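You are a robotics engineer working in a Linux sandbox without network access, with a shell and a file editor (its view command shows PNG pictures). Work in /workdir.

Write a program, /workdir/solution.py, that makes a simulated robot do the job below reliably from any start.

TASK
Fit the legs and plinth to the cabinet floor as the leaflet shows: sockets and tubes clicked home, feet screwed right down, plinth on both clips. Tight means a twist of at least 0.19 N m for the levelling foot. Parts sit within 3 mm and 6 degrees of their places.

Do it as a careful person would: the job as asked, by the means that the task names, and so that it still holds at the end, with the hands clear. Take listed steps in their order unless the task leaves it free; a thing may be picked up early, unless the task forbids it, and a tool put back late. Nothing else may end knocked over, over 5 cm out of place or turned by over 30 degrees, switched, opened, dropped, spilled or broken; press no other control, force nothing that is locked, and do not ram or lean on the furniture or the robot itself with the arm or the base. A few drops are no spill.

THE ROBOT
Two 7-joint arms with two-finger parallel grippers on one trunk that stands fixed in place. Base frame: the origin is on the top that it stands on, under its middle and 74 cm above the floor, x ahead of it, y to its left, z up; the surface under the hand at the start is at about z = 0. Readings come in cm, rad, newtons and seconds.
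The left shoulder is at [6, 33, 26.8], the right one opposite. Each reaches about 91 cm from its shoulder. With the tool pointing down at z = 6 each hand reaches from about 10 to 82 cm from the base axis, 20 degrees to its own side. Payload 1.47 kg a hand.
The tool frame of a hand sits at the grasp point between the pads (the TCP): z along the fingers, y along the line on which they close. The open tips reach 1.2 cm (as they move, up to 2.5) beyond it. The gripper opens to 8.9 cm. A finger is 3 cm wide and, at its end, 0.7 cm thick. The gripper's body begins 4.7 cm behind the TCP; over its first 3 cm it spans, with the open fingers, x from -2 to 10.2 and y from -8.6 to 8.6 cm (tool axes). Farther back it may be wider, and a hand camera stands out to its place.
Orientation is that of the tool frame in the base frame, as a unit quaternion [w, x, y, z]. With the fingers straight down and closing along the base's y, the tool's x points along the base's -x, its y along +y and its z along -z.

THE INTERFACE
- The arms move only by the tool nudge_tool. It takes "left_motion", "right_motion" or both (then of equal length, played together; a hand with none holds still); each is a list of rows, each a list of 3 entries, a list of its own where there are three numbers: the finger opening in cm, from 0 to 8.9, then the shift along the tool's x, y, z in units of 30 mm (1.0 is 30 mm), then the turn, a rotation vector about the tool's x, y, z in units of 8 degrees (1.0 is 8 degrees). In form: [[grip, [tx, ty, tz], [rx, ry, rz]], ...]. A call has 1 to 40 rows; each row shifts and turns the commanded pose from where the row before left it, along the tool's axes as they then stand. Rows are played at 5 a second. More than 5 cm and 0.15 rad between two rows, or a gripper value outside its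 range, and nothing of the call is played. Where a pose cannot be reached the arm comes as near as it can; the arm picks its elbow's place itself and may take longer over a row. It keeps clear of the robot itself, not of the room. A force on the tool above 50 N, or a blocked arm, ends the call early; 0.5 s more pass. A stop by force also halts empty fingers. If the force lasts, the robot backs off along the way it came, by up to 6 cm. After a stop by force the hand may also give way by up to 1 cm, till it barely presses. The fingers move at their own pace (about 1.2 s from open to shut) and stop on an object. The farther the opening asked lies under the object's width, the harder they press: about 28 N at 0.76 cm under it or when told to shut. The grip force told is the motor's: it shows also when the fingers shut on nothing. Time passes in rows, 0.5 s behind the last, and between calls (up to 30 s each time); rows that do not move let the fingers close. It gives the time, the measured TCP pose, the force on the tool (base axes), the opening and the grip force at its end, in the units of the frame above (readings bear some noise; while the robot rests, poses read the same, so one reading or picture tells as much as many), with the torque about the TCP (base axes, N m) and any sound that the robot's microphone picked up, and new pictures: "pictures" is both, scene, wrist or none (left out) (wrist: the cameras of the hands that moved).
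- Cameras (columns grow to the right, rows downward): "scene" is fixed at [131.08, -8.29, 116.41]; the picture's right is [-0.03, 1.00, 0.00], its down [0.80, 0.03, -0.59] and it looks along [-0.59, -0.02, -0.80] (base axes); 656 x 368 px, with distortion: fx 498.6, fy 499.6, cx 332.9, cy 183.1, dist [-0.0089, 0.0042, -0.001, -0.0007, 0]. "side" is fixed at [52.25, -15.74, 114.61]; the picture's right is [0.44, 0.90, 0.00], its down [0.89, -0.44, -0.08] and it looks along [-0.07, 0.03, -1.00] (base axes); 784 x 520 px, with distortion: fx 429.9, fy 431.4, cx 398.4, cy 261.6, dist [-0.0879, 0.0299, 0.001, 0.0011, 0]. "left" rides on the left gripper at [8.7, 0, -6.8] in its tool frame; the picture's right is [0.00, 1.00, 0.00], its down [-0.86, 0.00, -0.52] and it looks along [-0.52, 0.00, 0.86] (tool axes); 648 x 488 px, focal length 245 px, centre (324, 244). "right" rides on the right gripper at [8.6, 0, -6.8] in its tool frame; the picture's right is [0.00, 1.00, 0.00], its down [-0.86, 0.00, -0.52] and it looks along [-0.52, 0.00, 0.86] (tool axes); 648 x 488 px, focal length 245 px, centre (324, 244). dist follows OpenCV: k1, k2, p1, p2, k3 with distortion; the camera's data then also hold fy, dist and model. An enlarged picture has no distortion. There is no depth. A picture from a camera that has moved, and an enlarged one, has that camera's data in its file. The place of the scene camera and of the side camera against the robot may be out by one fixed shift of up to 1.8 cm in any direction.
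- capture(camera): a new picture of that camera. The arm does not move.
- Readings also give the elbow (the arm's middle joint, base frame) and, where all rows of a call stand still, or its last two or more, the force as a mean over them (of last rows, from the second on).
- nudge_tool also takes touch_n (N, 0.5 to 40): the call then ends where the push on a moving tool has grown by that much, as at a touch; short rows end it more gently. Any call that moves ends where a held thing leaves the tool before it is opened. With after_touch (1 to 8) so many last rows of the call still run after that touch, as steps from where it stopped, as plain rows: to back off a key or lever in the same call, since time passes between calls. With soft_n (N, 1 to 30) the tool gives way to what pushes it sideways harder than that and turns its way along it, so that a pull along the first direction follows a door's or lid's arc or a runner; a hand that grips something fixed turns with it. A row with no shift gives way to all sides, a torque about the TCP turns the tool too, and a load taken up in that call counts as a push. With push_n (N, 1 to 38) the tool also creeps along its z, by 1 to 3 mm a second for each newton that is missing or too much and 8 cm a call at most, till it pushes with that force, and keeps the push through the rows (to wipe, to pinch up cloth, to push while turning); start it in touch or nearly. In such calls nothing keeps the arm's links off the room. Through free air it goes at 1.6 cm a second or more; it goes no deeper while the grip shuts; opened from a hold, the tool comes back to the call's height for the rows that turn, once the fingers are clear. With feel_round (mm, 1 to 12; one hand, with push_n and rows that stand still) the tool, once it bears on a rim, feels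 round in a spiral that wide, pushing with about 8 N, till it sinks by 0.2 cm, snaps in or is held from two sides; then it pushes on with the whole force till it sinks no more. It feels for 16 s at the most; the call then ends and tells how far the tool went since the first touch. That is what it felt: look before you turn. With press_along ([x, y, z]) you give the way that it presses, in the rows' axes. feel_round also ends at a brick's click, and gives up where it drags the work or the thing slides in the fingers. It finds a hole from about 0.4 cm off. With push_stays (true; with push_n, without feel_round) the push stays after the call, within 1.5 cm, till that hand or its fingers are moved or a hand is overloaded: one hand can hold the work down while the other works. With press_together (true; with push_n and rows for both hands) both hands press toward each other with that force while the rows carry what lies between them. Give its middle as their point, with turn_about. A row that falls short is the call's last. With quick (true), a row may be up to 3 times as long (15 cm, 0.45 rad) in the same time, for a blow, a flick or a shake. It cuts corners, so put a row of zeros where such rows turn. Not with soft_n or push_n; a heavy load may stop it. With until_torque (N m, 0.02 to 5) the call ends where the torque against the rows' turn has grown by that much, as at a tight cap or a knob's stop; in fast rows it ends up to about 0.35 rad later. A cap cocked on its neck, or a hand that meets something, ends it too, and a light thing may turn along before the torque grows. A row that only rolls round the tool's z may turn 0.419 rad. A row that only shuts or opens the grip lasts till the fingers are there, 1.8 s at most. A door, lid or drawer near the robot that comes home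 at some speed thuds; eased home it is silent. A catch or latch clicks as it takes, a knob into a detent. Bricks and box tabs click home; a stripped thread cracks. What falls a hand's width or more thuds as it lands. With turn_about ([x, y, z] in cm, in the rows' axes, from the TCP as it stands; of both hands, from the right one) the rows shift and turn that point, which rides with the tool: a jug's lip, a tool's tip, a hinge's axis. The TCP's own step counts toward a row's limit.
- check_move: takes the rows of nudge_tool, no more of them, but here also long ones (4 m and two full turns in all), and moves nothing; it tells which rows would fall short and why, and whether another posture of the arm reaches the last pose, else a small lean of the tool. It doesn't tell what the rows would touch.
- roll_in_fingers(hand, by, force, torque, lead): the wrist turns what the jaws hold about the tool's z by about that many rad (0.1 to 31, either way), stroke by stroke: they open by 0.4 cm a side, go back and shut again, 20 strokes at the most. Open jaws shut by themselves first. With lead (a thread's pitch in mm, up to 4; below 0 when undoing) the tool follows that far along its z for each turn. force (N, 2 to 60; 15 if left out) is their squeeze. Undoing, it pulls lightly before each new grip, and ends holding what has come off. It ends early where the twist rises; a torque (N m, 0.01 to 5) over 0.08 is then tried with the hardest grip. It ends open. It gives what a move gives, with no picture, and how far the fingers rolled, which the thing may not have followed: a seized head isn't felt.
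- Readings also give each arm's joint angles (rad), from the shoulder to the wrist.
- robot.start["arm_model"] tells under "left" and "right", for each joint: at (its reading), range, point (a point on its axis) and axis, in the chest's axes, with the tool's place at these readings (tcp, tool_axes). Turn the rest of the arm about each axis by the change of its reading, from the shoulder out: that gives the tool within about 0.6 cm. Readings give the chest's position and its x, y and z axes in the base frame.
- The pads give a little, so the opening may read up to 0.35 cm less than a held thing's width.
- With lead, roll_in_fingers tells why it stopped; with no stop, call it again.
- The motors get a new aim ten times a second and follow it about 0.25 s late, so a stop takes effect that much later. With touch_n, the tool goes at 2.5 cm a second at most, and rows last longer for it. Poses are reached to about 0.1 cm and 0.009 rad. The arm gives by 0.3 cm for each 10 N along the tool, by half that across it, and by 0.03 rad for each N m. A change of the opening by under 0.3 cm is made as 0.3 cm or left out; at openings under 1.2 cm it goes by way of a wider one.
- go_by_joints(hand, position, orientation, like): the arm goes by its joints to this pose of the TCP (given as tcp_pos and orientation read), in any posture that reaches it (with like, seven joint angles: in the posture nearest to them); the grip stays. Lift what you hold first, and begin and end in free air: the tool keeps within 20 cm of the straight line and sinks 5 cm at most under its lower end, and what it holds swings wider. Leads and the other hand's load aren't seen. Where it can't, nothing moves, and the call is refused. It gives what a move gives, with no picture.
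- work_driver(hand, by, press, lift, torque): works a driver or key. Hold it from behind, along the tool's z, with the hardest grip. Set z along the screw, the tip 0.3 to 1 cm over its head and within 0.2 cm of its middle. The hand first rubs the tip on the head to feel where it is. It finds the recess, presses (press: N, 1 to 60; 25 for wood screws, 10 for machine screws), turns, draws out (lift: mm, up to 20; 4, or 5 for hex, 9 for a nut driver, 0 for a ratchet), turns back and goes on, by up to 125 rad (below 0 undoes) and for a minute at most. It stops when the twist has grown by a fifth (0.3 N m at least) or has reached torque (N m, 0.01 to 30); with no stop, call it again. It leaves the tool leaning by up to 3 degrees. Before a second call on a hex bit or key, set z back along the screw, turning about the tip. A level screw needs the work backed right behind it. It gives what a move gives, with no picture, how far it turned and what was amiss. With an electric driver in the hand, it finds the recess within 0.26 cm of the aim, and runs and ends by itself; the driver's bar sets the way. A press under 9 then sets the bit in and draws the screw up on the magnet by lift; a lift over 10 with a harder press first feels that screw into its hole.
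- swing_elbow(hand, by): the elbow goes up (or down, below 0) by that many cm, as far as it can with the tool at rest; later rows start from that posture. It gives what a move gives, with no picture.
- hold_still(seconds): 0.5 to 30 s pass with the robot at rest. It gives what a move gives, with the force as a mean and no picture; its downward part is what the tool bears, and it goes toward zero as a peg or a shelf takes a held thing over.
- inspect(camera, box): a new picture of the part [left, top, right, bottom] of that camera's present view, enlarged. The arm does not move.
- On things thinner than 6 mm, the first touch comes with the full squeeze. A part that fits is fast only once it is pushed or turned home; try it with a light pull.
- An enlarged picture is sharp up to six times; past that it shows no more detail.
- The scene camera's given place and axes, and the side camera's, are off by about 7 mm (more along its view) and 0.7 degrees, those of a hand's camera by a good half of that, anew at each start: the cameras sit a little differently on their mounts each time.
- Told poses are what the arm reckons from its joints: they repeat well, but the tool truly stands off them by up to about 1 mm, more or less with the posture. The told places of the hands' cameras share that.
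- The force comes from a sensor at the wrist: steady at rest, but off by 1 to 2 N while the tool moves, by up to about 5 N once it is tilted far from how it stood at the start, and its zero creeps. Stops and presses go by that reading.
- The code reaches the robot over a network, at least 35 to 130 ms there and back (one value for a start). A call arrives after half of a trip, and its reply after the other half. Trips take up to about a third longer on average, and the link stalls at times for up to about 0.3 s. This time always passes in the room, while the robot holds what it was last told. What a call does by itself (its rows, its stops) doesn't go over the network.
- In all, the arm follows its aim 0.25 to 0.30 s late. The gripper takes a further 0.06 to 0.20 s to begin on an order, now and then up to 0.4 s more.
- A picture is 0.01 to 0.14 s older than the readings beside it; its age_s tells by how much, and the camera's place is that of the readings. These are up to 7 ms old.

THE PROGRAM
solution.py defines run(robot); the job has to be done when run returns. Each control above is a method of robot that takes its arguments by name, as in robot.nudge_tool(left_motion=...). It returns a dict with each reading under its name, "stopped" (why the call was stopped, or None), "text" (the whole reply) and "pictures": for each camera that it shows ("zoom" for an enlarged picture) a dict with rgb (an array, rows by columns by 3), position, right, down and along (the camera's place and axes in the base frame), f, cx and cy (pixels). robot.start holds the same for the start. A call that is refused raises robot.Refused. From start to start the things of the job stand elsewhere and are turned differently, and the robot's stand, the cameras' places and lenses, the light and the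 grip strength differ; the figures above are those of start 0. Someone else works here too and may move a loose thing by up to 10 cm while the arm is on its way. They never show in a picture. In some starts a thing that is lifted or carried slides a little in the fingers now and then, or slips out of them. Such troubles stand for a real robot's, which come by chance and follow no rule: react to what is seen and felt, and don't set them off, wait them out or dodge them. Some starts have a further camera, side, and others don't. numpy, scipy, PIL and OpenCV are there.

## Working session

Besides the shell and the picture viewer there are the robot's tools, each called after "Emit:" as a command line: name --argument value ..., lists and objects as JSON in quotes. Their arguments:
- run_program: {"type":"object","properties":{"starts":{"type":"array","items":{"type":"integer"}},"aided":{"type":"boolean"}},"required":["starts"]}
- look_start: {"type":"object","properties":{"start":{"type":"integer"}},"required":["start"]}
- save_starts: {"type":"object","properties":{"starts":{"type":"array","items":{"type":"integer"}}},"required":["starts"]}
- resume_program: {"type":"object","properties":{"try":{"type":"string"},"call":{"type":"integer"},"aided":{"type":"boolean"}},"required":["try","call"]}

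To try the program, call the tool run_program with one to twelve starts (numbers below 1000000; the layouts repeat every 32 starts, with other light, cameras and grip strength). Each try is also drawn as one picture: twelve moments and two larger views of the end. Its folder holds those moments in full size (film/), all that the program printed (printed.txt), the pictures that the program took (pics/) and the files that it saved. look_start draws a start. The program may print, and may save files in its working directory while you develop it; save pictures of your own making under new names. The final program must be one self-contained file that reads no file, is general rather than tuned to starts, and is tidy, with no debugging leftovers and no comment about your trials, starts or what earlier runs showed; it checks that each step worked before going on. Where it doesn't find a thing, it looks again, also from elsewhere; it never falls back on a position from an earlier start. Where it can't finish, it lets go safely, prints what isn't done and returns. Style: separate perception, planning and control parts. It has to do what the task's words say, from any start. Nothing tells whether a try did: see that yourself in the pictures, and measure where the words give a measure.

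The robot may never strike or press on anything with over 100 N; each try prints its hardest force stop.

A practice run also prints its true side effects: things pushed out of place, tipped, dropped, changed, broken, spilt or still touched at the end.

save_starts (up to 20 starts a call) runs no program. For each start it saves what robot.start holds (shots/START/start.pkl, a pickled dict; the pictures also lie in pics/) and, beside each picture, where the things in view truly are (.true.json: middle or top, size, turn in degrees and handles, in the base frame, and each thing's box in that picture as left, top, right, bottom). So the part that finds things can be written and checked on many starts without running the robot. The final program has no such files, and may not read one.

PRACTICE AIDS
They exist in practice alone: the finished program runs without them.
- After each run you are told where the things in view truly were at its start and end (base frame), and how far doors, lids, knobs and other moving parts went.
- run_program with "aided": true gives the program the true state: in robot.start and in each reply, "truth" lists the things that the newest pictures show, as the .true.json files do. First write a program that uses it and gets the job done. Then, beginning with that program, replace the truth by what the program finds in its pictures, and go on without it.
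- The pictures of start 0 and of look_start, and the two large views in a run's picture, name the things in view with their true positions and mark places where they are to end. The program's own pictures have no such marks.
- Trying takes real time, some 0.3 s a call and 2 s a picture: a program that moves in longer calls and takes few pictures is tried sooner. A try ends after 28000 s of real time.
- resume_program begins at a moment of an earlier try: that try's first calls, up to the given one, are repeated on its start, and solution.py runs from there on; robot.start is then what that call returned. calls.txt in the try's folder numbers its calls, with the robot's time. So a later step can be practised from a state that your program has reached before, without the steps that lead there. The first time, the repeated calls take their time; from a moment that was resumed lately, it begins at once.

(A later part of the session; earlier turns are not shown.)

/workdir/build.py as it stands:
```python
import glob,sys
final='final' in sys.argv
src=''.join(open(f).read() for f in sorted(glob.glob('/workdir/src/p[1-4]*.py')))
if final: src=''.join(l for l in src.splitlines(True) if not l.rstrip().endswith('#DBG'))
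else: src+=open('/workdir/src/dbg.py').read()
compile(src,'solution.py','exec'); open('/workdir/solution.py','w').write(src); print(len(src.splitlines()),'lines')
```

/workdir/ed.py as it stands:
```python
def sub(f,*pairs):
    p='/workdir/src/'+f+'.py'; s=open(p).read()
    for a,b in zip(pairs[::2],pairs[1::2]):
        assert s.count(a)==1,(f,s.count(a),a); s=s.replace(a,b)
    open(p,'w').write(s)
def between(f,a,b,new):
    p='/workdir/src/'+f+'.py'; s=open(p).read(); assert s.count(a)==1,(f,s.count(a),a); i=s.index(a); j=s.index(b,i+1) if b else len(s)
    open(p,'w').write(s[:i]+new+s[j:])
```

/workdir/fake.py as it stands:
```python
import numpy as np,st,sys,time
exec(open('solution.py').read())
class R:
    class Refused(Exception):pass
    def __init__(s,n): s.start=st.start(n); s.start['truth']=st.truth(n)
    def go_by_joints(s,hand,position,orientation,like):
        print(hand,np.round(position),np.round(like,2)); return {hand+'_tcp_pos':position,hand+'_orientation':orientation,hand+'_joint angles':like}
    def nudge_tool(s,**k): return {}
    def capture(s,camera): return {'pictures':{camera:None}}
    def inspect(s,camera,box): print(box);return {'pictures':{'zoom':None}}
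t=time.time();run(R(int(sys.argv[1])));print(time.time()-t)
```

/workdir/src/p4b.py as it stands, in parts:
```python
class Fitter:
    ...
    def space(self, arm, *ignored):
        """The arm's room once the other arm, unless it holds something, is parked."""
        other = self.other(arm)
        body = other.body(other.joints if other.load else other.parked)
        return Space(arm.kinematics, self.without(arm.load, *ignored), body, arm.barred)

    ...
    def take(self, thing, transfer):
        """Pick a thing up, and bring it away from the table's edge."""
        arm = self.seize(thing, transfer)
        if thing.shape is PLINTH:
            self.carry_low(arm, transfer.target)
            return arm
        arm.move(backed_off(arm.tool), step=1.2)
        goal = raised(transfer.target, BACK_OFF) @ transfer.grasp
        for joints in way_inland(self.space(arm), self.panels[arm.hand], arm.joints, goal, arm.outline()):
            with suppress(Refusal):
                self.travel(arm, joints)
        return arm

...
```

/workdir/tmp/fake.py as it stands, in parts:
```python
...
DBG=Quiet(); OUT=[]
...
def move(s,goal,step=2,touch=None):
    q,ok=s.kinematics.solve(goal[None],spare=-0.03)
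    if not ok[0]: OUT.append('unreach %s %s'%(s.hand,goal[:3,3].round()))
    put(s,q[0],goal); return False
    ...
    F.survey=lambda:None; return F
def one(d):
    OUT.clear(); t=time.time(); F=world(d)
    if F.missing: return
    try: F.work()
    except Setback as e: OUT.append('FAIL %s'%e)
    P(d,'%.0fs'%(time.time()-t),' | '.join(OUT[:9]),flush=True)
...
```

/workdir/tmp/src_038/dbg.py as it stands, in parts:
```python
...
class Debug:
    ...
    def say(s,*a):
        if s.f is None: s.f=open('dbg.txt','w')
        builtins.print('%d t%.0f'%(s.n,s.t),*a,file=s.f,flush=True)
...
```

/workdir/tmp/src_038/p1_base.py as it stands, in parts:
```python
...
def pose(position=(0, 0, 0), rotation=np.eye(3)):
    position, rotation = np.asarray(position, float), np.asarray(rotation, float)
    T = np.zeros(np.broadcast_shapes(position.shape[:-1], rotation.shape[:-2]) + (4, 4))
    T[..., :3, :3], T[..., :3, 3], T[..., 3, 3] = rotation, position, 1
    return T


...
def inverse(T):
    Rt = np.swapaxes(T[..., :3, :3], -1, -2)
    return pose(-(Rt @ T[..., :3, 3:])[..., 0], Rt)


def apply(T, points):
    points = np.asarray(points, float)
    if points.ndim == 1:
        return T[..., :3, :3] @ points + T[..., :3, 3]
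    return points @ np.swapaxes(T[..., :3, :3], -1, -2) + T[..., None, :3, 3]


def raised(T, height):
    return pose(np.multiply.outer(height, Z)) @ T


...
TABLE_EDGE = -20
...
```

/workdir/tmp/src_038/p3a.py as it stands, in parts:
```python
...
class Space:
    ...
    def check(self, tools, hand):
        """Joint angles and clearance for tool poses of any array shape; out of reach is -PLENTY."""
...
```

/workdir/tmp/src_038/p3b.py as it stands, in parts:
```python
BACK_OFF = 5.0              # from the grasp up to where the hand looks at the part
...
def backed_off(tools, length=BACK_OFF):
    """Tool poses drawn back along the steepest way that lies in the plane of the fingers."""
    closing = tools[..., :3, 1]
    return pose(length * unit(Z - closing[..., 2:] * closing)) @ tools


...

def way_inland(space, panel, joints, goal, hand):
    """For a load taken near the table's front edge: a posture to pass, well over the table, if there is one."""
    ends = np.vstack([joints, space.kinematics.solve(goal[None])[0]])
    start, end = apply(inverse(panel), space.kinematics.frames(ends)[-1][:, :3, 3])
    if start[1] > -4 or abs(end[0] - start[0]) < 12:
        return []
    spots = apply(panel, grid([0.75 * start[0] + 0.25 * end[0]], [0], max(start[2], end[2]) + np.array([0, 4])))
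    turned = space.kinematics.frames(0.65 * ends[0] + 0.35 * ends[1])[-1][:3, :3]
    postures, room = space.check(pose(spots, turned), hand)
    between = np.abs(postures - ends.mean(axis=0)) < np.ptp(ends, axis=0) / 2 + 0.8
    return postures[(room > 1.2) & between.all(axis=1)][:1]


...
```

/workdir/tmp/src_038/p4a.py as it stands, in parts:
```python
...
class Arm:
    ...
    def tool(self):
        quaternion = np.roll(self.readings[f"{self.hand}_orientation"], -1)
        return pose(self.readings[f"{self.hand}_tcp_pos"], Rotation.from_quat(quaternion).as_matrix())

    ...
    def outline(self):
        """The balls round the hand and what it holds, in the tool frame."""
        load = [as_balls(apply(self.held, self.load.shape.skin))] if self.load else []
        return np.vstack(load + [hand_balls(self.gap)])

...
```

```bash
cd /workdir && grep -n "def spaced" -A4 src/p1_base.py && grep -n "def as_balls" -A3 src/p1_base.py && python3 - <<'EOF'
from ed import *
sub('p3b','''def way_inland(space''','''def way_up(space, panel, tool, hand):
    """The tool pose that a load is lifted to: near the table's front edge, as far inland as there is room."""
    top, inland = backed_off(tool), panel[:3, 1]
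    for shift in np.arange(TABLE_EDGE + 11 - (tool - panel)[:3, 3] @ inland, 1, -1.5):
        path = np.linspace(tool, pose(shift * inland) @ top, 16)[2:]
        if np.all(space.check(path, hand)[1] > np.linspace(0.3, 0.9, len(path))):
            return path[-1]
    return top


def way_inland(space''')
sub('p4b','''        arm.move(backed_off(arm.tool), step=1.2)
        goal = raised(transfer.target, BACK_OFF) @ transfer.grasp
        for joints in way_inland(self.space(arm), self.panels[arm.hand], arm.joints, goal, arm.outline()):
''','''        space, panel = self.space(arm), self.panels[arm.hand]
        DBG.say(" up", apply(inverse(panel), arm.tool[:3, 3]).round(), apply(inverse(panel), way_up(space, panel, arm.tool, arm.outline())[:3, 3]).round())  #DBG
        arm.move(way_up(space, panel, arm.tool, arm.outline()), step=1.2)
        goal = raised(transfer.target, BACK_OFF) @ transfer.grasp
        for joints in way_inland(space, panel, arm.joints, goal, arm.outline()):
''')
EOF
python3 build.py && sed -e "s/^def one(d):/_wu=way_up\ndef way_up(s,p,t,h):\n    r=_wu(s,p,t,h); a,b=(apply(inverse(p),x[:3,3])[1] for x in (t,r)); m='up %.0f>%.0f'%(a,b)\n    if a<-10 and m not in OUT[-1:]: OUT.append(m)\n    return r\ndef one(d):/" tmp/fake.py > tmp/fake3.py && timeout 570 python3 tmp/fake3.py 038_start128 038_start137 038_start141 032_start20 032_start23 031_start72 030_start69 032_start22
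```

```text
98:def spaced(low, high, spacing):
99-    """The middles of equal steps from low to high, each at most `spacing` long."""
100-    count = int(abs(high - low) / spacing) + 1
101-    return low + (np.arange(count) + 0.5) * (high - low) / count
102-
382:def as_balls(points):
383-    return np.c_[points, np.zeros(len(points))]
384-
385-
2257 lines
038_start137 17s up -14>-14 | up -13>-9 | staged tube | up -11>-9 | up -17>-9
038_start128 19s staged tube | up -16>-14 | staged tube
032_start20 14s up -12>-9 | up -15>-9
038_start141 28s up -11>-9 | up -11>-10 | staged tube | up -10>-9 | up -14>-9
032_start23 14s up -15>-12 | up -14>-9 | up -13>-9
030_start69 23s up -15>-9 | up -16>-13 | staged tube | up -16>-9
031_start72 40s up -14>-9 | staged foot | up -17>-15 | up -14>-9
032_start22 24s up -15>-9 | up -14>-12 | staged tube | staged tube | up -12>-9 | up -11>-9
```

```bash
cd /workdir && cp -r src tmp/src_039 && python3 build.py && cat tmp/drop.txt
```

```text
2257 lines
0
```

Emit:
run_program --starts '[175,176,178,163,165,168,171,174,177,179]'

```text
start 175: the program crashed; ended at 1387 s after 764 calls; force stops 0; side effects: none; picture: runs/039_start175/film.png
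truly, at the start (base frame, cm): plinth clip middle [37.9, 21.5, 1.9], turned -37.0 degrees; plinth clip middle [24.2, 36.1, 1.9], turned 143.0 degrees; plinth board middle [76.3, -33.2, 7.5], turned 45.0 degrees; leg socket middle [29.1, 13.7, 2.1], turned -4.0 degrees; leg tube middle [71.2, -10.5, 1.5], turned -141.0 degrees; levelling foot middle [46.4, -31.9, 2.5], turned 51.0 degrees; leg socket middle [21.4, 24.8, 2.1], turned -62.0 degrees; leg tube middle [79.9, -18.8, 5.2], turned 121.0 degrees; levelling foot middle [71.6, -28.9, 2.5], turned 138.0 degrees; leg socket middle [19.9, -0.8, 2.1], turned 170.0 degrees; leg tube middle [60.0, -21.3, 1.5], turned -165.0 degrees; levelling foot middle [62.9, -32.2, 2.5], turned 75.0 degrees; leg socket middle [12.0, 14.2, 2.1], turned 47.0 degrees; leg tube middle [70.7, -18.5, 1.5], turned -163.0 degrees; levelling foot middle [54.4, -39.4, 2.5], turned -113.0 degrees; cabinet floor panel middle [47.5, -4.1, 0.9], turned 135.0 degrees
truly, at the end (base frame, cm): plinth clip middle [51.4, -14.5, 6.9], turned -48.0 degrees; plinth clip middle [35.3, -2.2, 6.9], turned 135.0 degrees; plinth board middle [76.3, -33.2, 7.5], turned 45.0 degrees; leg socket middle [61.0, -4.9, 3.0], turned -45.0 degrees; leg tube middle [50.3, -15.4, 7.6], turned 114.0 degrees; levelling foot middle [36.2, -1.2, 13.9], turned 77.0 degrees; leg socket middle [46.9, 9.3, 3.0], turned -45.0 degrees; leg tube middle [36.2, -1.2, 7.6], turned 166.0 degrees; levelling foot middle [61.0, -4.9, 13.9], turned -173.0 degrees; leg socket middle [50.3, -15.4, 3.0], turned 135.0 degrees; leg tube middle [46.9, 9.3, 7.6], turned 171.0 degrees; levelling foot middle [50.3, -15.4, 13.9], turned 60.0 degrees; leg socket middle [36.2, -1.2, 3.0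], turned 45.0 degrees; leg tube middle [61.0, -4.9, 7.6], turned -45.0 degrees; levelling foot middle [46.9, 9.3, 13.9], turned -88.0 degrees; cabinet leaflet middle [37.1, -49.6, 13.3], turned 122.0 degrees
not in its place.
Trying again: the clip has to be taken another way.
Trying again: the fingers shut to 0.0 cm on the clip.
Trying again: the clip is not on its tube.
Traceback (most recent call last):
  File "solution.py", line 2196, in run
    fitter.work()
    ~~~~~~~~~~~^^
  File "solution.py", line 2172, in work
    self.fit(*step)
    ~~~~~~~~^^^^^^^
  File "solution.py", line 2113, in fit
    self.ready_clips()
    ~~~~~~~~~~~~~~~~^^
  File "solution.py", line 2065, in ready_clips
    if distance(plinth.pose, self.place_of(PLINTH, 0, "right", PANEL_TOP)) < 8:
                             ~~~~~~~~~~~~~^^^^^^^^^^^^^^^^^^^^^^^^^^^^^^^
  File "solution.py", line 1676, in place_of
    a, b = (apply(self.placed[CLIP, n].pose, PIN_OUT * Y) for n in range(2))
    ^^^^
  File "solution.py", line 1676, in <genexpr>
    a, b = (apply(self.placed[CLIP, n].pose, PIN_OUT * Y) for n in range(2))
                  ~~~~~~~~~~~^^^^^^^^^
KeyError: (Shape(name='clip', pieces=(Prism(x=(-2.07, 2.07), y=(-2.07, 2.07), z=(0, 1.57), round=True, bore=1.66, chamfer=0.0, taper=0.0), Prism(x=(-0.58, 0.58), y=(1.9, 4.82), z=(0, 1.5), round=False, bore=0.0, chamfer=0.0, taper=0.0), Prism(x=(-0.4, 0.4), y=(3.85, 4.65), z=(1.5, 3.45), round=True, bore=0.0, chamfer=0.0, taper=0.0)), colours='grey dull', holds=(Hold(piece=1, height=1.0, depth=0.8, aside=-0.8, pitches=(-180, 180)), Hold(piece=1, height=1.0, depth=0.8, aside=0.8, pitches=(-180, 180)), Hold(piece=1, height=1.0, depth=0.4, aside=-0.8, pitches=(-180, 180)), Hold(piece=1, height=1.0, depth=0.4, aside=0.8, pitches=(-180, 180)), Hold(piece=0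, height=1.3, depth=0.55, aside=0.0, pitches=(-180, 180)), Hold(piece=0, height=0.8, depth=0.3, aside=0.0, pitches=(60, 120)), Hold(piece=0, height=0.8, depth=0.3, aside=0.0, pitches=(-120, -60)), Hold(piece=0, height=0.9, depth=0.45, aside=0.8, pitches=(20, 120)), Hold(piece=0, height=0.9, depth=0.45, aside=-0.8, pitches=(-120, -20))), symmetry=1, rests=((0, 0), (160, 0), (90, 108), (90, -108)), tips=((35, 0), (50, 0), (45, 108), (45, -108)), band=(0.3, 11), makeshifts=(Hold(piece=2, height=2.6, depth=0.7, aside=-0.9, pitches=(-70, 70)), Hold(piece=2, height=2.6, depth=0.7, aside=0, pitches=(-70, 70)), Hold(piece=2, height=2.6, depth=0.7, aside=0.9, pitches=(-70, 70)))), 1)

start 176: the program ran to its end; ended at 1235 s after 672 calls; force stops 0; side effects: none; picture: runs/039_start176/film.png
truly, at the start (base frame, cm): plinth clip middle [33.0, 28.3, 1.9], turned 7.0 degrees; plinth clip middle [21.5, 33.0, 1.9], turned -69.0 degrees; plinth board middle [69.3, -33.2, 7.5], turned 45.0 degrees; leg socket middle [24.4, 18.9, 2.1], turned -125.0 degrees; leg tube middle [68.2, -9.5, 1.5], turned 147.0 degrees; levelling foot middle [53.3, -22.1, 2.5], turned 133.0 degrees; leg socket middle [8.4, 21.2, 2.1], turned -76.0 degrees; leg tube middle [75.5, -19.0, 1.5], turned 169.0 degrees; levelling foot middle [58.9, -28.5, 2.5], turned -133.0 degrees; leg socket middle [19.6, 9.1, 2.1], turned 73.0 degrees; leg tube middle [58.0, -14.4, 1.5], turned 31.0 degrees; levelling foot middle [39.7, -30.8, 2.5], turned -56.0 degrees; leg socket middle [8.9, 8.3, 2.1], turned -29.0 degrees; leg tube middle [69.4, -23.5, 1.5], turned 9.0 degrees; levelling foot middle [46.0, -36.3, 2.5], turned 45.0 degrees; cabinet floor panel middle [40.4, -4.1,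 0.9], turned 135.0 degrees
truly, at the end (base frame, cm): plinth clip middle [42.2, -16.5, 6.9], turned 136.0 degrees; plinth clip middle [28.1, -2.2, 6.9], turned 136.0 degrees; plinth board middle [32.5, -12.1, 8.9], turned 135.0 degrees; leg socket middle [53.9, -4.9, 3.0], turned -135.0 degrees; leg tube middle [43.2, -15.4, 7.6], turned -25.0 degrees; levelling foot middle [29.1, -1.2, 13.9], turned 166.0 degrees; leg socket middle [29.2, -1.2, 3.0], turned -45.0 degrees; leg tube middle [53.9, -4.9, 7.6], turned 123.0 degrees; levelling foot middle [39.8, 9.3, 13.9], turned -121.0 degrees; leg socket middle [43.2, -15.4, 3.0], turned 45.0 degrees; leg tube middle [39.8, 9.3, 7.6], turned 70.0 degrees; levelling foot middle [43.2, -15.4, 13.9], turned -51.0 degrees; leg socket middle [39.8, 9.3, 3.0], turned 45.0 degrees; leg tube middle [29.2, -1.2, 7.6], turned -14.0 degrees; levelling foot middle [53.9, -4.9, 13.9], turned 51.0 degrees; cabinet leaflet middle [32.5, -51.8, 13.3], turned 128.0 degrees
Trying again: the tube has left the fingers.
Trying again: the clip has left the fingers.

start 178: the program ran to its end; ended at 1063 s after 596 calls; force stops 0; side effects: none; picture: runs/039_start178/film.png
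truly, at the start (base frame, cm): plinth clip middle [39.0, 20.4, 1.9], turned -157.0 degrees; plinth clip middle [30.5, 29.8, 1.9], turned 172.0 degrees; plinth board middle [76.3, -33.2, 7.5], turned 45.0 degrees; leg socket middle [25.8, 10.1, 2.1], turned 154.0 degrees; leg tube middle [73.1, -8.1, 1.5], turned 52.0 degrees; levelling foot middle [63.0, -19.9, 2.5], turned 138.0 degrees; leg socket middle [30.1, 17.4, 2.1], turned 121.0 degrees; leg tube middle [79.6, -16.0, 1.5], turned -45.0 degrees; levelling foot middle [65.7, -32.1, 2.5], turned 102.0 degrees; leg socket middle [14.7, -0.2, 2.1], turned 153.0 degrees; leg tube middle [66.7, -14.5, 5.2], turned 141.0 degrees; levelling foot middle [43.0, -27.8, 2.5], turned 132.0 degrees; leg socket middle [17.1, 23.8, 2.1], turned 32.0 degrees; leg tube middle [74.3, -22.1, 5.2], turned 119.0 degrees; levelling foot middle [52.9, -33.3, 2.5], turned -148.0 degrees; cabinet floor panel middle [47.5, -4.1, 0.9], turned 135.0 degrees
truly, at the end (base frame, cm): plinth clip middle [49.2, -16.4, 6.9], turned 135.0 degrees; plinth clip middle [35.2, -2.2, 6.9], turned 135.0 degrees; plinth board middle [39.6, -12.0, 8.9], turned 134.0 degrees; leg socket middle [50.3, -15.4, 3.0], turned 135.0 degrees; leg tube middle [60.9, -4.9, 7.6], turned 109.0 degrees; levelling foot middle [46.9, 9.3, 13.9], turned 149.0 degrees; leg socket middle [60.9, -4.9, 3.0], turned 45.0 degrees; leg tube middle [50.3, -15.4, 7.6], turned 5.0 degrees; levelling foot middle [50.3, -15.4, 13.9], turned 105.0 degrees; leg socket middle [46.9, 9.3, 3.0], turned 135.0 degrees; leg tube middle [36.2, -1.2, 7.6], turned 165.0 degrees; levelling foot middle [60.9, -4.9, 13.9], turned -162.0 degrees; leg socket middle [36.2, -1.2, 3.0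], turned 44.0 degrees; leg tube middle [46.9, 9.3, 7.6], turned 133.0 degrees; levelling foot middle [36.2, -1.2, 13.9], turned -136.0 degrees; cabinet leaflet middle [34.3, -44.9, 13.3], turned 126.0 degrees

start 163: the program ran to its end; ended at 1064 s after 621 calls; force stops 0; side effects: none; picture: runs/039_start163/film.png
truly, at the start (base frame, cm): plinth clip middle [34.1, 21.7, 1.9], turned 40.0 degrees; plinth clip middle [24.1, 31.3, 1.9], turned 67.0 degrees; plinth board middle [69.3, -33.2, 7.5], turned 45.0 degrees; leg socket middle [27.1, 14.4, 2.1], turned 141.0 degrees; leg tube middle [64.0, -10.4, 5.2], turned 127.0 degrees; levelling foot middle [55.5, -21.3, 2.5], turned 135.0 degrees; leg socket middle [16.0, 26.5, 2.1], turned 55.0 degrees; leg tube middle [68.4, -19.2, 1.5], turned 62.0 degrees; levelling foot middle [31.5, -21.5, 2.5], turned -170.0 degrees; leg socket middle [20.1, 10.7, 2.1], turned 66.0 degrees; leg tube middle [59.0, -15.1, 5.2], turned 135.0 degrees; levelling foot middle [39.1, -35.1, 2.5], turned -121.0 degrees; leg socket middle [3.1, 12.7, 2.1], turned -116.0 degrees; leg tube middle [51.8, -26.9, 1.5], turned 119.0 degrees; levelling foot middle [72.2, -43.6, 2.5], turned -154.0 degrees; cabinet floor panel middle [40.4, -4.1, 0.9], turned 135.0 degrees
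truly, at the end (base frame, cm): plinth clip middle [42.2, -16.4, 6.9], turned 134.0 degrees; plinth clip middle [28.1, -2.2, 6.9], turned 133.0 degrees; plinth board middle [32.3, -11.9, 8.9], turned 135.0 degrees; leg socket middle [53.9, -4.9, 3.0], turned 45.0 degrees; leg tube middle [39.8, 9.3, 7.6], turned 135.0 degrees; levelling foot middle [39.8, 9.3, 13.9], turned 142.0 degrees; leg socket middle [39.8, 9.3, 3.0], turned 134.0 degrees; leg tube middle [43.2, -15.4, 7.6], turned 9.0 degrees; levelling foot middle [29.1, -1.2, 13.9], turned -163.0 degrees; leg socket middle [43.2, -15.4, 3.0], turned 44.0 degrees; leg tube middle [29.1, -1.2, 7.6], turned 165.0 degrees; levelling foot middle [43.2, -15.4, 13.9], turned -109.0 degrees; leg socket middle [29.1, -1.2, 3.0], turned -46.0 degrees; leg tube middle [53.9, -4.9, 7.6], turned 95.0 degrees; levelling foot middle [53.9, -4.9, 13.9], turned -142.0 degrees; cabinet leaflet middle [30.4, -51.0, 13.3], turned 143.0 degrees

start 165: the program ran to its end; ended at 1017 s after 557 calls; force stops 0; side effects: none; picture: runs/039_start165/film.png
truly, at the start (base frame, cm): plinth clip middle [36.0, 16.1, 1.9], turned 54.0 degrees; plinth clip middle [13.7, 22.8, 1.9], turned 8.0 degrees; plinth board middle [69.3, -40.3, 7.5], turned 45.0 degrees; leg socket middle [25.7, 5.7, 2.1], turned 33.0 degrees; leg tube middle [69.6, -18.5, 5.2], turned 127.0 degrees; levelling foot middle [34.2, -32.5, 2.5], turned -72.0 degrees; leg socket middle [22.0, 12.9, 2.1], turned 120.0 degrees; leg tube middle [76.2, -24.9, 1.5], turned 57.0 degrees; levelling foot middle [50.0, -36.1, 2.5], turned -15.0 degrees; leg socket middle [12.9, -4.2, 2.1], turned -47.0 degrees; leg tube middle [59.9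, -22.7, 1.5], turned 57.0 degrees; levelling foot middle [75.0, -44.1, 2.5], turned 112.0 degrees; leg socket middle [12.3, 6.9, 2.1], turned 149.0 degrees; leg tube middle [69.2, -29.3, 1.5], turned -106.0 degrees; levelling foot middle [51.0, -48.2, 2.5], turned 18.0 degrees; cabinet leaflet middle [38.4, -59.7, 13.3], turned 132.0 degrees
truly, at the end (base frame, cm): plinth clip middle [42.2, -23.5, 6.9], turned 135.0 degrees; plinth clip middle [28.2, -9.2, 6.9], turned 136.0 degrees; plinth board middle [32.5, -19.0, 8.9], turned 134.0 degrees; leg socket middle [43.2, -22.5, 3.0], turned -45.0 degrees; leg tube middle [29.1, -8.3, 7.6], turned 141.0 degrees; levelling foot middle [29.1, -8.3, 13.9], turned -60.0 degrees; leg socket middle [53.9, -12.0, 3.0], turned 45.0 degrees; leg tube middle [53.9, -12.0, 7.6], turned -45.0 degrees; levelling foot middle [39.8, 2.3, 13.9], turned 1.0 degrees; leg socket middle [39.8, 2.3, 3.0], turned -45.0 degrees; leg tube middle [39.8, 2.3, 7.6], turned 94.0 degrees; levelling foot middle [43.2, -22.5, 13.9], turned 119.0 degrees; leg socket middle [29.1, -8.3, 3.0], turned 134.0 degrees; leg tube middle [43.2, -22.5, 7.6], turned -32.0 degrees; levelling foot middle [53.9, -12.0, 13.9], turned 29.0 degrees; cabinet leaflet middle [38.4, -59.7, 13.3], turned 132.0 degrees

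start 168: the program ran to its end; ended at 1223 s after 648 calls; force stops 0; side effects: none; picture: runs/039_start168/film.png
truly, at the start (base frame, cm): plinth clip middle [41.8, 21.3, 1.9], turned 48.0 degrees; plinth clip middle [19.8, 25.2, 1.9], turned 100.0 degrees; plinth board middle [76.3, -33.2, 7.5], turned 45.0 degrees; leg socket middle [32.4, 14.4, 2.1], turned 157.0 degrees; leg tube middle [69.8, -8.4, 1.5], turned 54.0 degrees; levelling foot middle [63.8, -22.1, 2.5], turned 113.0 degrees; leg socket middle [27.6, 20.4, 2.1], turned 132.0 degrees; leg tube middle [85.5, -17.5, 1.5], turned 135.0 degrees; levelling foot middle [65.0, -33.5, 2.5], turned -153.0 degrees; leg socket middle [24.1, 5.3, 2.1], turned 27.0 degrees; leg tube middle [69.7, -14.0, 5.2], turned 139.0 degrees; levelling foot middle [78.3, -14.9, 2.5], turned 45.0 degrees; leg socket middle [18.4, 13.2, 2.1], turned -169.0 degrees; leg tube middle [71.7, -19.9, 5.2], turned 144.0 degrees; levelling foot middle [52.6, -30.9, 2.5], turned -131.0 degrees; cabinet leaflet middle [36.9, -40.9, 13.3], turned 140.0 degrees
truly, at the end (base frame, cm): plinth clip middle [49.3, -16.5, 6.9], turned 134.0 degrees; plinth clip middle [35.2, -2.2, 6.9], turned 134.0 degrees; plinth board middle [39.5, -12.0, 8.9], turned 135.0 degrees; leg socket middle [61.0, -4.9, 3.0], turned 135.0 degrees; leg tube middle [50.3, -15.4, 7.6], turned 97.0 degrees; levelling foot middle [61.0, -4.9, 13.9], turned 119.0 degrees; leg socket middle [46.9, 9.3, 3.0], turned 45.0 degrees; leg tube middle [61.0, -4.9, 7.6], turned 166.0 degrees; levelling foot middle [50.3, -15.4, 13.9], turned -135.0 degrees; leg socket middle [36.2, -1.2, 3.0], turned -46.0 degrees; leg tube middle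 [36.2, -1.2, 7.6], turned 150.0 degrees; levelling foot middle [46.9, 9.3, 13.9], turned 47.0 degrees; leg socket middle [50.3, -15.4, 3.0], turned 135.0 degrees; leg tube middle [46.9, 9.3, 7.6], turned 157.0 degrees; levelling foot middle [36.2, -1.2, 13.9], turned -123.0 degrees; cabinet leaflet middle [36.9, -40.9, 13.3], turned 140.0 degrees
Trying again: a socket is not where it was.

start 171: the program ran to its end; ended at 1072 s after 596 calls; force stops 0; side effects: none; picture: runs/039_start171/film.png
truly, at the start (base frame, cm): plinth clip middle [40.5, 26.8, 1.9], turned 25.0 degrees; plinth clip middle [23.6, 34.0, 1.9], turned 169.0 degrees; plinth board middle [76.3, -33.2, 7.5], turned 45.0 degrees; leg socket middle [35.7, 12.5, 2.1], turned -154.0 degrees; leg tube middle [72.5, -5.3, 1.5], turned 115.0 degrees; levelling foot middle [58.1, -41.0, 2.5], turned -155.0 degrees; leg socket middle [24.1, 22.0, 2.1], turned -138.0 degrees; leg tube middle [74.5, -12.5, 1.5], turned -175.0 degrees; levelling foot middle [64.6, -30.4, 2.5], turned -124.0 degrees; leg socket middle [23.1, 5.0, 2.1], turned -121.0 degrees; leg tube middle [64.6, -15.8, 1.5], turned -120.0 degrees; levelling foot middle [61.1, -22.5, 2.5], turned 144.0 degrees; leg socket middle [21.6, 14.4, 2.1], turned 146.0 degrees; leg tube middle [73.9, -22.5, 1.5], turned 165.0 degrees; levelling foot middle [46.9, -30.8, 2.5], turned 139.0 degrees; cabinet floor panel middle [47.5, -4.1, 0.9], turned 135.0 degrees
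truly, at the end (base frame, cm): plinth clip middle [49.3, -16.4, 6.9], turned 136.0 degrees; plinth clip middle [35.3, -2.2, 6.9], turned 135.0 degrees; plinth board middle [39.6, -12.0, 8.9], turned 135.0 degrees; leg socket middle [61.0, -4.9, 3.0], turned 135.0 degrees; leg tube middle [36.2, -1.2, 7.6], turned 80.0 degrees; levelling foot middle [50.3, -15.4, 13.9], turned -148.0 degrees; leg socket middle [36.2, -1.2, 3.0], turned -136.0 degrees; leg tube middle [61.0, -4.9, 7.6], turned -160.0 degrees; levelling foot middle [46.9, 9.3, 13.9], turned -117.0 degrees; leg socket middle [46.9, 9.3, 3.0], turned -135.0 degrees; leg tube middle [46.9, 9.3, 7.6], turned 179.0 degrees; levelling foot middle [61.0, -4.9, 13.9], turned 153.0 degrees; leg socket middle [50.3, -15.4, 3.0], turned 135.0 degrees; leg tube middle [50.3, -15.4, 7.6], turned -165.0 degrees; levelling foot middle [36.2, -1.2, 13.9], turned 147.0 degrees; cabinet leaflet middle [42.2, -47.6, 13.3], turned 135.0 degrees

start 174: the program ran to its end; ended at 1381 s after 777 calls; force stops 0; side effects: none; picture: runs/039_start174/film.png
truly, at the start (base frame, cm): plinth clip middle [33.6, 15.3, 1.9], turned 35.0 degrees; plinth clip middle [21.0, 27.1, 1.9], turned 172.0 degrees; plinth board middle [69.3, -40.3, 7.5], turned 45.0 degrees; leg socket middle [25.5, 7.2, 2.1], turned 139.0 degrees; leg tube middle [64.3, -14.2, 1.5], turned 42.0 degrees; levelling foot middle [26.2, -24.0, 2.5], turned 72.0 degrees; leg socket middle [18.9, 16.1, 2.1], turned 132.0 degrees; leg tube middle [73.1, -22.0, 1.5], turned -40.0 degrees; levelling foot middle [40.3, -40.7, 2.5], turned 38.0 degrees; leg socket middle [17.8, 1.4, 2.1], turned 103.0 degrees; leg tube middle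 [62.1, -25.5, 1.5], turned -113.0 degrees; levelling foot middle [49.5, -34.3, 2.5], turned 145.0 degrees; leg socket middle [10.2, 14.3, 2.1], turned 115.0 degrees; leg tube middle [62.2, -35.2, 1.5], turned -3.0 degrees; levelling foot middle [52.3, -44.3, 2.5], turned -175.0 degrees; cabinet floor panel middle [40.4, -11.2, 0.9], turned 135.0 degrees
truly, at the end (base frame, cm): plinth clip middle [42.1, -23.5, 6.9], turned 134.0 degrees; plinth clip middle [28.1, -9.3, 6.9], turned 133.0 degrees; plinth board middle [32.5, -19.1, 8.9], turned 135.0 degrees; leg socket middle [39.8, 2.3, 3.0], turned 135.0 degrees; leg tube middle [53.9, -12.0, 7.6], turned -68.0 degrees; levelling foot middle [43.2, -22.5, 13.9], turned 38.0 degrees; leg socket middle [53.9, -12.0, 3.0], turned 45.0 degrees; leg tube middle [39.8, 2.3, 7.6], turned -11.0 degrees; levelling foot middle [29.1, -8.3, 13.9], turned 48.0 degrees; leg socket middle [43.2, -22.5, 3.0], turned 45.0 degrees; leg tube middle [29.1, -8.3, 7.6], turned -46.0 degrees; levelling foot middle [39.8, 2.3, 13.9], turned 171.0 degrees; leg socket middle [29.1, -8.3, 3.0], turned 45.0 degrees; leg tube middle [43.2, -22.5, 7.6], turned 73.0 degrees; levelling foot middle [53.9, -12.0, 13.9], turned -162.0 degrees; cabinet leaflet middle [29.0, -57.0, 13.3], turned 124.0 degrees
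Trying again: the tube has left the fingers.
Trying again: the tube has left the fingers.
Trying again: the clip has left the fingers.
Trying again: the plinth has left the fingers.

start 177: the program ran to its end; ended at 1110 s after 626 calls; force stops 0; side effects: none; picture: runs/039_start177/film.png
truly, at the start (base frame, cm): plinth clip middle [30.2, 15.7, 1.9], turned 52.0 degrees; plinth clip middle [20.7, 26.3, 1.9], turned -19.0 degrees; plinth board middle [69.3, -40.3, 7.5], turned 45.0 degrees; leg socket middle [24.2, 6.3, 2.1], turned -156.0 degrees; leg tube middle [65.2, -17.2, 1.5], turned -158.0 degrees; levelling foot middle [53.4, -31.0, 2.5], turned 44.0 degrees; leg socket middle [14.1, 20.9, 2.1], turned 43.0 degrees; leg tube middle [66.0, -26.7, 1.5], turned -132.0 degrees; levelling foot middle [36.9, -37.7, 2.5], turned -45.0 degrees; leg socket middle [11.6, -7.9, 2.1], turned -122.0 degrees; leg tube middle [57.8, -20.1, 5.2], turned 78.0 degrees; levelling foot middle [45.0, -41.3, 2.5], turned -174.0 degrees; leg socket middle [8.5, 9.7, 2.1], turned 179.0 degrees; leg tube middle [69.9, -31.5, 1.5], turned -129.0 degrees; levelling foot middle [57.7, -40.6, 2.5], turned -169.0 degrees; cabinet floor panel middle [40.4, -11.2, 0.9], turned 135.0 degrees
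truly, at the end (base frame, cm): plinth clip middle [42.2, -23.5, 6.9], turned 133.0 degrees; plinth clip middle [28.1, -9.3, 6.9], turned 134.0 degrees; plinth board middle [32.4, -19.0, 8.9], turned 135.0 degrees; leg socket middle [53.9, -12.0, 3.0], turned 134.0 degrees; leg tube middle [53.9, -12.0, 7.6], turned -158.0 degrees; levelling foot middle [39.8, 2.3, 13.9], turned 56.0 degrees; leg socket middle [29.2, -8.3, 3.0], turned 135.0 degrees; leg tube middle [39.8, 2.3, 7.6], turned -3.0 degrees; levelling foot middle [29.2, -8.3, 13.9], turned -34.0 degrees; leg socket middle [43.2, -22.5, 3.0], turned -135.0 degrees; leg tube middle [29.2, -8.3, 7.6], turned 88.0 degrees; levelling foot middle [53.9, -12.0, 13.9], turned -162.0 degrees; leg socket middle [39.8, 2.3, 3.0], turned -135.0 degrees; leg tube middle [43.2, -22.5, 7.6], turned -48.0 degrees; levelling foot middle [43.2, -22.5, 13.9], turned -162.0 degrees; cabinet leaflet middle [29.0, -56.8, 13.3], turned 150.0 degrees

start 179: the program ran to its end; ended at 1069 s after 622 calls; force stops 0; side effects: none; picture: runs/039_start179/film.png
truly, at the start (base frame, cm): plinth clip middle [31.6, 13.0, 1.9], turned -91.0 degrees; plinth clip middle [12.4, 23.6, 1.9], turned 135.0 degrees; plinth board middle [69.3, -40.3, 7.5], turned 45.0 degrees; leg socket middle [23.1, 8.8, 2.1], turned -69.0 degrees; leg tube middle [64.5, -17.0, 1.5], turned 19.0 degrees; levelling foot middle [58.9, -36.2, 2.5], turned 99.0 degrees; leg socket middle [15.0, 14.9, 2.1], turned -180.0 degrees; leg tube middle [74.8, -23.4, 1.5], turned 58.0 degrees; levelling foot middle [31.7, -32.9, 2.5], turned -109.0 degrees; leg socket middle [15.9, -4.5, 2.1], turned -68.0 degrees; leg tube middle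 [56.4, -25.5, 1.5], turned -152.0 degrees; levelling foot middle [68.3, -54.2, 2.5], turned 15.0 degrees; leg socket middle [8.3, 9.4, 2.1], turned 87.0 degrees; leg tube middle [64.6, -23.9, 1.5], turned -132.0 degrees; levelling foot middle [49.0, -40.0, 2.5], turned -98.0 degrees; cabinet leaflet middle [27.7, -55.9, 13.3], turned 129.0 degrees
truly, at the end (base frame, cm): plinth clip middle [42.2, -23.5, 6.9], turned 134.0 degrees; plinth clip middle [28.2, -9.2, 6.9], turned 135.0 degrees; plinth board middle [32.4, -18.9, 8.9], turned 134.0 degrees; leg socket middle [53.9, -12.0, 3.0], turned -135.0 degrees; leg tube middle [29.1, -8.3, 7.6], turned -15.0 degrees; levelling foot middle [39.8, 2.3, 13.9], turned 110.0 degrees; leg socket middle [39.8, 2.3, 3.0], turned 134.0 degrees; leg tube middle [53.9, -12.0, 7.6], turned -48.0 degrees; levelling foot middle [29.1, -8.3, 13.9], turned -102.0 degrees; leg socket middle [43.2, -22.5, 3.0], turned -135.0 degrees; leg tube middle [39.8, 2.3, 7.6], turned -67.0 degrees; levelling foot middle [43.2, -22.5, 13.9], turned 22.0 degrees; leg socket middle [29.1, -8.3, 3.0], turned 135.0 degrees; leg tube middle [43.2, -22.5, 7.6], turned -85.0 degrees; levelling foot middle [53.9, -12.0, 13.9], turned -85.0 degrees; cabinet leaflet middle [27.7, -55.9, 13.3], turned 129.0 degrees
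```

```bash
cd /workdir && grep -n "Trying\|CHECKPOINT" runs/039_start175/dbg.txt | cut -c1-150; awk '/CHECKPOINT clip/{f=1} f' runs/039_start175/dbg.txt | cut -c1-220
```

```text
6:55 t69 CHECKPOINT socket
20:79 t136 CHECKPOINT socket
33:101 t167 CHECKPOINT socket
38:109 t180 Trying again: the socket has left the fingers.
56:155 t273 CHECKPOINT socket
70:180 t307 CHECKPOINT tube
87:222 t356 CHECKPOINT tube
100:245 t402 CHECKPOINT tube
121:289 t482 CHECKPOINT tube
139:330 t554 CHECKPOINT clip
148:354 t589 CHECKPOINT clip
154:364 t605 Trying again: the clip has left the fingers.
166:399 t674 CHECKPOINT foot
171:407 t687 Trying again: the foot has left the fingers.
187:458 t787 CHECKPOINT foot
202:495 t866 CHECKPOINT foot
217:529 t940 CHECKPOINT foot
235:588 t1042 Trying again: the foot is not in its place.
257:663 t1198 CHECKPOINT plinth
263:686 t1239 Trying again: the clip has to be taken another way.
270:723 t1302 Trying again: the fingers shut to 0.0 cm on the clip.
275:751 t1344 Trying again: the clip is not on its tube.
330 t554 CHECKPOINT clip
330 t554 take clip [37.9 21.4  1.7] right (Hold(piece=1, height=1.0, depth=0.8, aside=0.8, pitches=(-180, 180)), '0.80 0.48') [0. 0.]
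333 t558   pre #39 0.69 [-0.02 -0.05  0.  ] [ 0.   0.  -0.9] 
336 t563  up [ 25. -14.   3.] [25. -9.  8.]
340 t569   held #40 0.00 [0. 0. 0.] [0. 0. 0.] 
340 t569   mate #41 0.00 [0. 0. 0.] [0. 0. 0.] 
344 t574  enter 11.85
345 t578  in 5.32 [0.5, -0.1, -0.1]
354 t589   meas #42 0.73 [0.04 0.01 0.  ] [0.  0.  1.1] 
354 t589 CHECKPOINT clip
354 t589 take clip [24.2 36.1  1.7] left (Hold(piece=0, height=1.3, depth=0.55, aside=0.0, pitches=(-180, 180)), '1.00 0.27') [15. 15.]
358 t596   pre #45 0.82 [0.06 0.04 0.  ] [0.  0.  0.4] 
361 t601  up [ 45. -14.   3.] [ 45. -12.   8.]
364 t605    > go_by_joints the held thing left the tool heard: thud
364 t605    > DEV [ 0.74 -0.05  0.    2.25  0.32  0.89  1.68] [ 0.436 -0.817  0.012  2.782  0.284  1.18   1.52 ]
364 t605 Trying again: the clip has left the fingers.
375 t619 world 6 missing [] views 88
375 t619 take clip [23.  19.7  1.7] right (Hold(piece=1, height=1.0, depth=0.8, aside=-0.8, pitches=(-180, 180)), '0.80 0.44') [0. 0.]
379 t641   pre #46 0.78 [ 0.01 -0.02  0.  ] [0.  0.  0.6] 
382 t646  up [34.  3.  3.] [34.  3.  8.]
385 t649    found steady 0.79 free 0.82 moved 0.13 [-0.08  0.06  0.04]
385 t649   held #47 0.79 [0. 0. 0.] [0. 0. 0.] 
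385 t649   mate #48 0.67 [ 0.13  0.01 -0.  ] [0. 0. 0.] 
389 t654  enter 12.8
390 t663    > nudge_tool it sank and bears again, or is held from two sides the right tool went since the first touch: [-0.28, -0.16, -7.33]
390 t663  in 5.5 [0.5, -0.2, 0.6]
399 t674   meas #49 0.64 [ 0.03 -0.02  0.  ] [ 0.   0.  -0.4] 
399 t674 CHECKPOINT foot
399 t674 take foot [ 63.  -32.2   2.4] right (Hold(piece=0, height=4.6, depth=1.2, aside=0.0, pitches=(-180, 180)), '1.00 1.50') [0. 0.]
402 t679   pre #52 0.91 [-0.   -0.01  0.  ] [0. 0. 0.] 
405 t684  up [-31.   9.   6.] [-31.   9.  11.]
407 t687    > go_by_joints the held thing left the tool 
407 t687 Trying again: the foot has left the fingers.
418 t698 world 5 missing [] views 99
418 t698 take foot [ 54.4 -39.4   2.4] right (Hold(piece=0, height=4.6, depth=1.2, aside=0.0, pitches=(-180, 180)), '1.00 1.50') [0. 0.]
421 t711   pre #53 0.84 [-0.05 -0.01  0.  ] [0. 0. 0.] 
424 t716  up [-30.  20.   6.] [-30.  20.  11.]
427 t720    found steady 0.66 free 0.71 moved 0.10 [-0.02  0.02  0.07]
427 t720   held #54 0.66 [0. 0. 0.] [0. 0. 0.] 
427 t720   mate #55 0.71 [ 0.03  0.03 -0.  ] [0. 0. 0.] 
431 t725  enter 12.33
431 t725  in 12.33 [0.8, 0.0, 0.2]
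442 t742  stroke [-0.03  0.04 -2.61] 2.676 [-0.04, 0.23, 0.05] [-1.2, -1.0, 3.4] None
449 t755  stroke [ 0.01  0.04 -3.02] 2.681 [-0.07, 0.11, 0.04] [0.6, 1.5, 2.9] None
453 t765  stroke [ 0.04  0.03 -3.51] 2.527 [-0.09, 0.18, 0.03] [-1.8, -0.4, 3.0] None
456 t786    > roll_in_fingers the twist at the wrist rose to the torque asked for fingers rolled: 2.705 | strokes: 3
456 t786  roll [ 0.03 -0.04 -3.75] the twist at the wrist rose to the torque asked for ist at the wrist rose to the torque asked for
458 t787   seat #56 0.84 [ 0.1 -0.   0. ] [0. 0. 0.] 
458 t787 CHECKPOINT foot
458 t787 take foot [ 46.5 -31.9   2.4] right (Hold(piece=0, height=4.6, depth=1.2, aside=0.0, pitches=(-180, 180)), '1.00 1.50') [0. 0.]
462 t793   pre #57 0.90 [-0.08  0.01  0.  ] [0. 0. 0.] 
465 t798  up [-19.  21.   6.] [-19.  21.  11.]
469 t803    found steady 0.66 free 0.69 moved 0.13 [-0.06  0.    0.08]
469 t803   held #58 0.66 [0. 0. 0.] [0. 0. 0.] 
469 t803   mate #59 0.84 [-0.05  0.04  0.  ] [0. 0. 0.] 
473 t808  enter 12.35
473 t808  in 12.35 [0.1, -0.5, 0.5]
481 t823  stroke [-0.03  0.02 -2.65] 2.705 [0.01, 0.11, 0.05] [-0.1, -0.7, 2.8] None
486 t834  stroke [-0.04 -0.03 -3.05] 2.69 [0.08, 0.14, 0.04] [0.2, -0.7, 3.0] None
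490 t844  stroke [ 0.01  0.05 -3.4 ] 2.525 [-0.02, 0.08, 0.05] [-0.8, -1.8, 3.8] None
493 t865    > roll_in_fingers the twist at the wrist rose to the torque asked for fingers rolled: 2.513 | strokes: 3
493 t865  roll [-0.03  0.03 -3.74] the twist at the wrist rose to the torque asked for ist at the wrist rose to the torque asked for
495 t866   seat #60 0.78 [-0.    0.04  0.  ] [0. 0. 0.] 
495 t866 CHECKPOINT foot
495 t866 take foot [ 71.6 -29.    2.4] right (Hold(piece=0, height=4.6, depth=1.2, aside=0.0, pitches=(-180, 180)), '1.00 1.50') [15. 15.]
498 t871   pre #61 0.80 [-0.03  0.04  0.  ] [0. 0. 0.] 
501 t876  up [-34.   1.   5.] [-34.   1.  10.]
504 t880    found steady 0.66 free 0.78 moved 0.35 [-0.25  0.04  0.11]
504 t880   held #62 0.78 [-0.25  0.04  0.11] [-0.  -1.5 -0. ] 
504 t880   mate #63 0.65 [-0.06 -0.07  0.02] [0. 0. 0.] 
508 t886  enter 12.29
508 t886  in 12.29 [0.5, -0.1, -0.4]
516 t899  stroke [ 0.04 -0.   -2.64] 2.433 [-0.02, 0.17, 0.05] [-0.1, -1.5, 2.8] None
520 t908  stroke [ 0.03 -0.03 -3.11] 2.728 [0.04, 0.12, 0.04] [-0.7, -1.5, 2.9] None
524 t918  stroke [ 0.03 -0.02 -3.58] 2.562 [-0.01, 0.08, 0.05] [-0.6, -1.3, 2.8] None
527 t938    > roll_in_fingers the twist at the wrist rose to the torque asked for fingers rolled: 2.705 | strokes: 3
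527 t938  roll [ 0.   -0.07 -3.88] the twist at the wrist rose to the torque asked for ist at the wrist rose to the torque asked for
529 t940   seat #64 0.83 [-0.03 -0.07  0.  ] [0. 0. 0.] 
529 t940 CHECKPOINT foot
529 t940 take foot [ 63.8 -32.9   2. ] right (Hold(piece=1, height=2.0, depth=0.45, aside=0.9, pitches=(-180, 180)), '0.81 0.62') [12. 60.]
533 t946   pre #65 0.79 [-0.03  0.03 -0.  ] [0.  0.  0.1] 
536 t951  up [-31.   9.   4.] [-31.  10.   9.]
540 t956    found steady 0.55 free 0.62 moved 0.33 [-0.27 -0.    0.15]
540 t956   held #66 0.55 [0. 0. 0.] [0. 0. 0.] 
540 t956   mate #67 0.94 [ 0.04 -0.1  -0.07] [0. 0. 0.] 
544 t962  enter 12.29
544 t962  in 12.29 [-1.3, 2.2, -1.5]
546 t965    > nudge_tool  heard: thud
554 t979  stroke [ 0.01 -0.04 -5.19] 2.688 [0.06, 0.09, 0.01] [0.7, -0.4, -0.3] None
561 t991  stroke [ 0.02 -0.06 -8.06] 2.695 [0.03, 0.09, 0.01] [0.5, -0.2, -0.5] None
568 t1003  stroke [-4.000e-02  1.000e-02 -1.092e+01] 2.494 [0.01, 0.07, 0.01] [0.4, -0.1, -0.3] None
571 t1019    > roll_in_fingers the twist at the wrist rose to the torque asked for fingers rolled: 0.0 | strokes: 2
571 t1019  roll [ -0.04  -0.02 -10.89] the twist at the wrist rose to the torque asked for ist at the wrist rose to the torque asked for
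573 t1020   seat #68 0.16 [ 0.44 -0.22  0.  ] [0. 0. 0.] 
581 t1030   meas #69 0.14 [-0.    0.34  0.  ] [0. 0. 0.] 
588 t1042   meas #72 0.16 [-0.3   0.48  0.  ] [0. 0. 0.] 
588 t1042 Trying again: the foot is not in its place.
599 t1058 world 2 missing [] views 122
599 t1058 take foot [ 70.8 -28.9   2.4] right (Hold(piece=1, height=2.0, depth=0.45, aside=0.9, pitches=(-180, 180)), '1.00 1.50') [60. 30.]
602 t1076   pre #75 0.79 [-0.08  0.02  0.  ] [0. 0. 0.] 
605 t1081  up [-33.   2.   5.] [-33.   2.  10.]
609 t1089    found steady 0.73 free 0.84 moved 0.14 [0.06 0.   0.02]
609 t1089   held #76 0.73 [0. 0. 0.] [0. 0. 0.] 
624 t1110 world 2 missing [] views 129
624 t1110 take foot [ 63.4 -21.2   2. ] right (Hold(piece=0, height=4.6, depth=1.2, aside=0.0, pitches=(-180, 180)), '1.00 1.50') [31. 38.]
627 t1121   pre #77 0.60 [-0.05  0.05 -0.  ] [-0.   0.  -0.1] 
630 t1126  up [-23.  -2.   4.] [-23.  -2.   9.]
634 t1131    found steady 0.59 free 0.62 moved 0.13 [-0.02  0.01  0.09]
634 t1131   held #78 0.59 [0. 0. 0.] [0. 0. 0.] 
634 t1131   mate #79 0.81 [-0.    0.05  0.  ] [0. 0. 0.] 
638 t1137  enter 12.33
638 t1137  in 12.33 [0.7, -0.8, 0.9]
648 t1154  stroke [ 0.   -0.01 -2.58] 2.702 [0.09, 0.34, 0.04] [-0.3, -1.7, 2.4] None
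653 t1164  stroke [ 0.   -0.05 -2.99] 2.698 [0.08, 0.29, 0.04] [-1.2, -0.7, 3.6] None
658 t1175  stroke [ 0.04 -0.05 -3.42] 2.524 [-0.01, 0.12, 0.04] [-1.4, -1.6, 3.6] None
661 t1197    > roll_in_fingers the twist at the wrist rose to the torque asked for fingers rolled: 2.391 | strokes: 3
661 t1197  roll [ 0.03 -0.01 -3.74] the twist at the wrist rose to the torque asked for ist at the wrist rose to the torque asked for
663 t1198   seat #80 0.88 [-0.09 -0.06  0.  ] [0. 0. 0.] 
663 t1198 CHECKPOINT plinth
670 t1209   LEGS #81 0.74 [0.01 0.01 0.  ] [ 0.   0.  -0.4] 
676 t1217   meas #84 0.53 [-0.01 -0.11  0.  ] [0.  0.  0.8] 
682 t1228   meas #87 0.46 [ 0.91 -0.27  0.  ] [  0.    0.  -39.2] 
682 t1228 take clip [ 49.  -15.6   6.7] right (Hold(piece=2, height=2.6, depth=0.5, aside=0.8, pitches=(-180, 180)), '1.00 1.20') [15. 15.]
686 t1239   pre #90 0.46 [ 0.16 -0.34  0.  ] [ 0.   0.  15.4] 
686 t1239 Trying again: the clip has to be taken another way.
694 t1250   LEGS #91 0.74 [-0.01  0.    0.  ] [0. 0. 0.] 
700 t1259   meas #94 0.57 [ 0.07 -0.02 -0.  ] [0.  0.  0.1] 
706 t1268   meas #97 0.44 [-1.13  0.01  0.  ] [ 0.   0.  49.4] 
714 t1286   meas #100 0.47 [-1.51 -0.21 -0.  ] [ 0.   0.  67.1] 
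714 t1286 take clip [ 50.4 -16.8   6.7] right (Hold(piece=2, height=2.6, depth=0.5, aside=0.8, pitches=(-180, 180)), '1.00 1.20') [15. 15.]
718 t1294   pre #103 0.48 [-0.11  0.16 -0.  ] [ 0.  0. -2.] 
723 t1302 Trying again: the fingers shut to 0.0 cm on the clip.
731 t1313   LEGS #104 0.75 [ 0. -0.  0.] [ 0.  0. -0.] 
737 t1322   meas #107 0.52 [-0.05  0.01 -0.  ] [0.  0.  0.3] 
743 t1331   meas #110 0.41 [1.17 0.38 0.  ] [  0.    0.  -57.6] 
751 t1344   meas #113 0.41 [1.26 0.38 0.  ] [  0.    0.  -60.9] 
751 t1344 Trying again: the clip is not on its tube.
762 t1360    found clip [32.8 -1.6  2.8] 139 0.68
762 t1360    found clip [31.  -2.1  3. ] 26 0.45
762 t1360 world 1 missing ['clip'] views 172
762 t1360 END 485 MB
```

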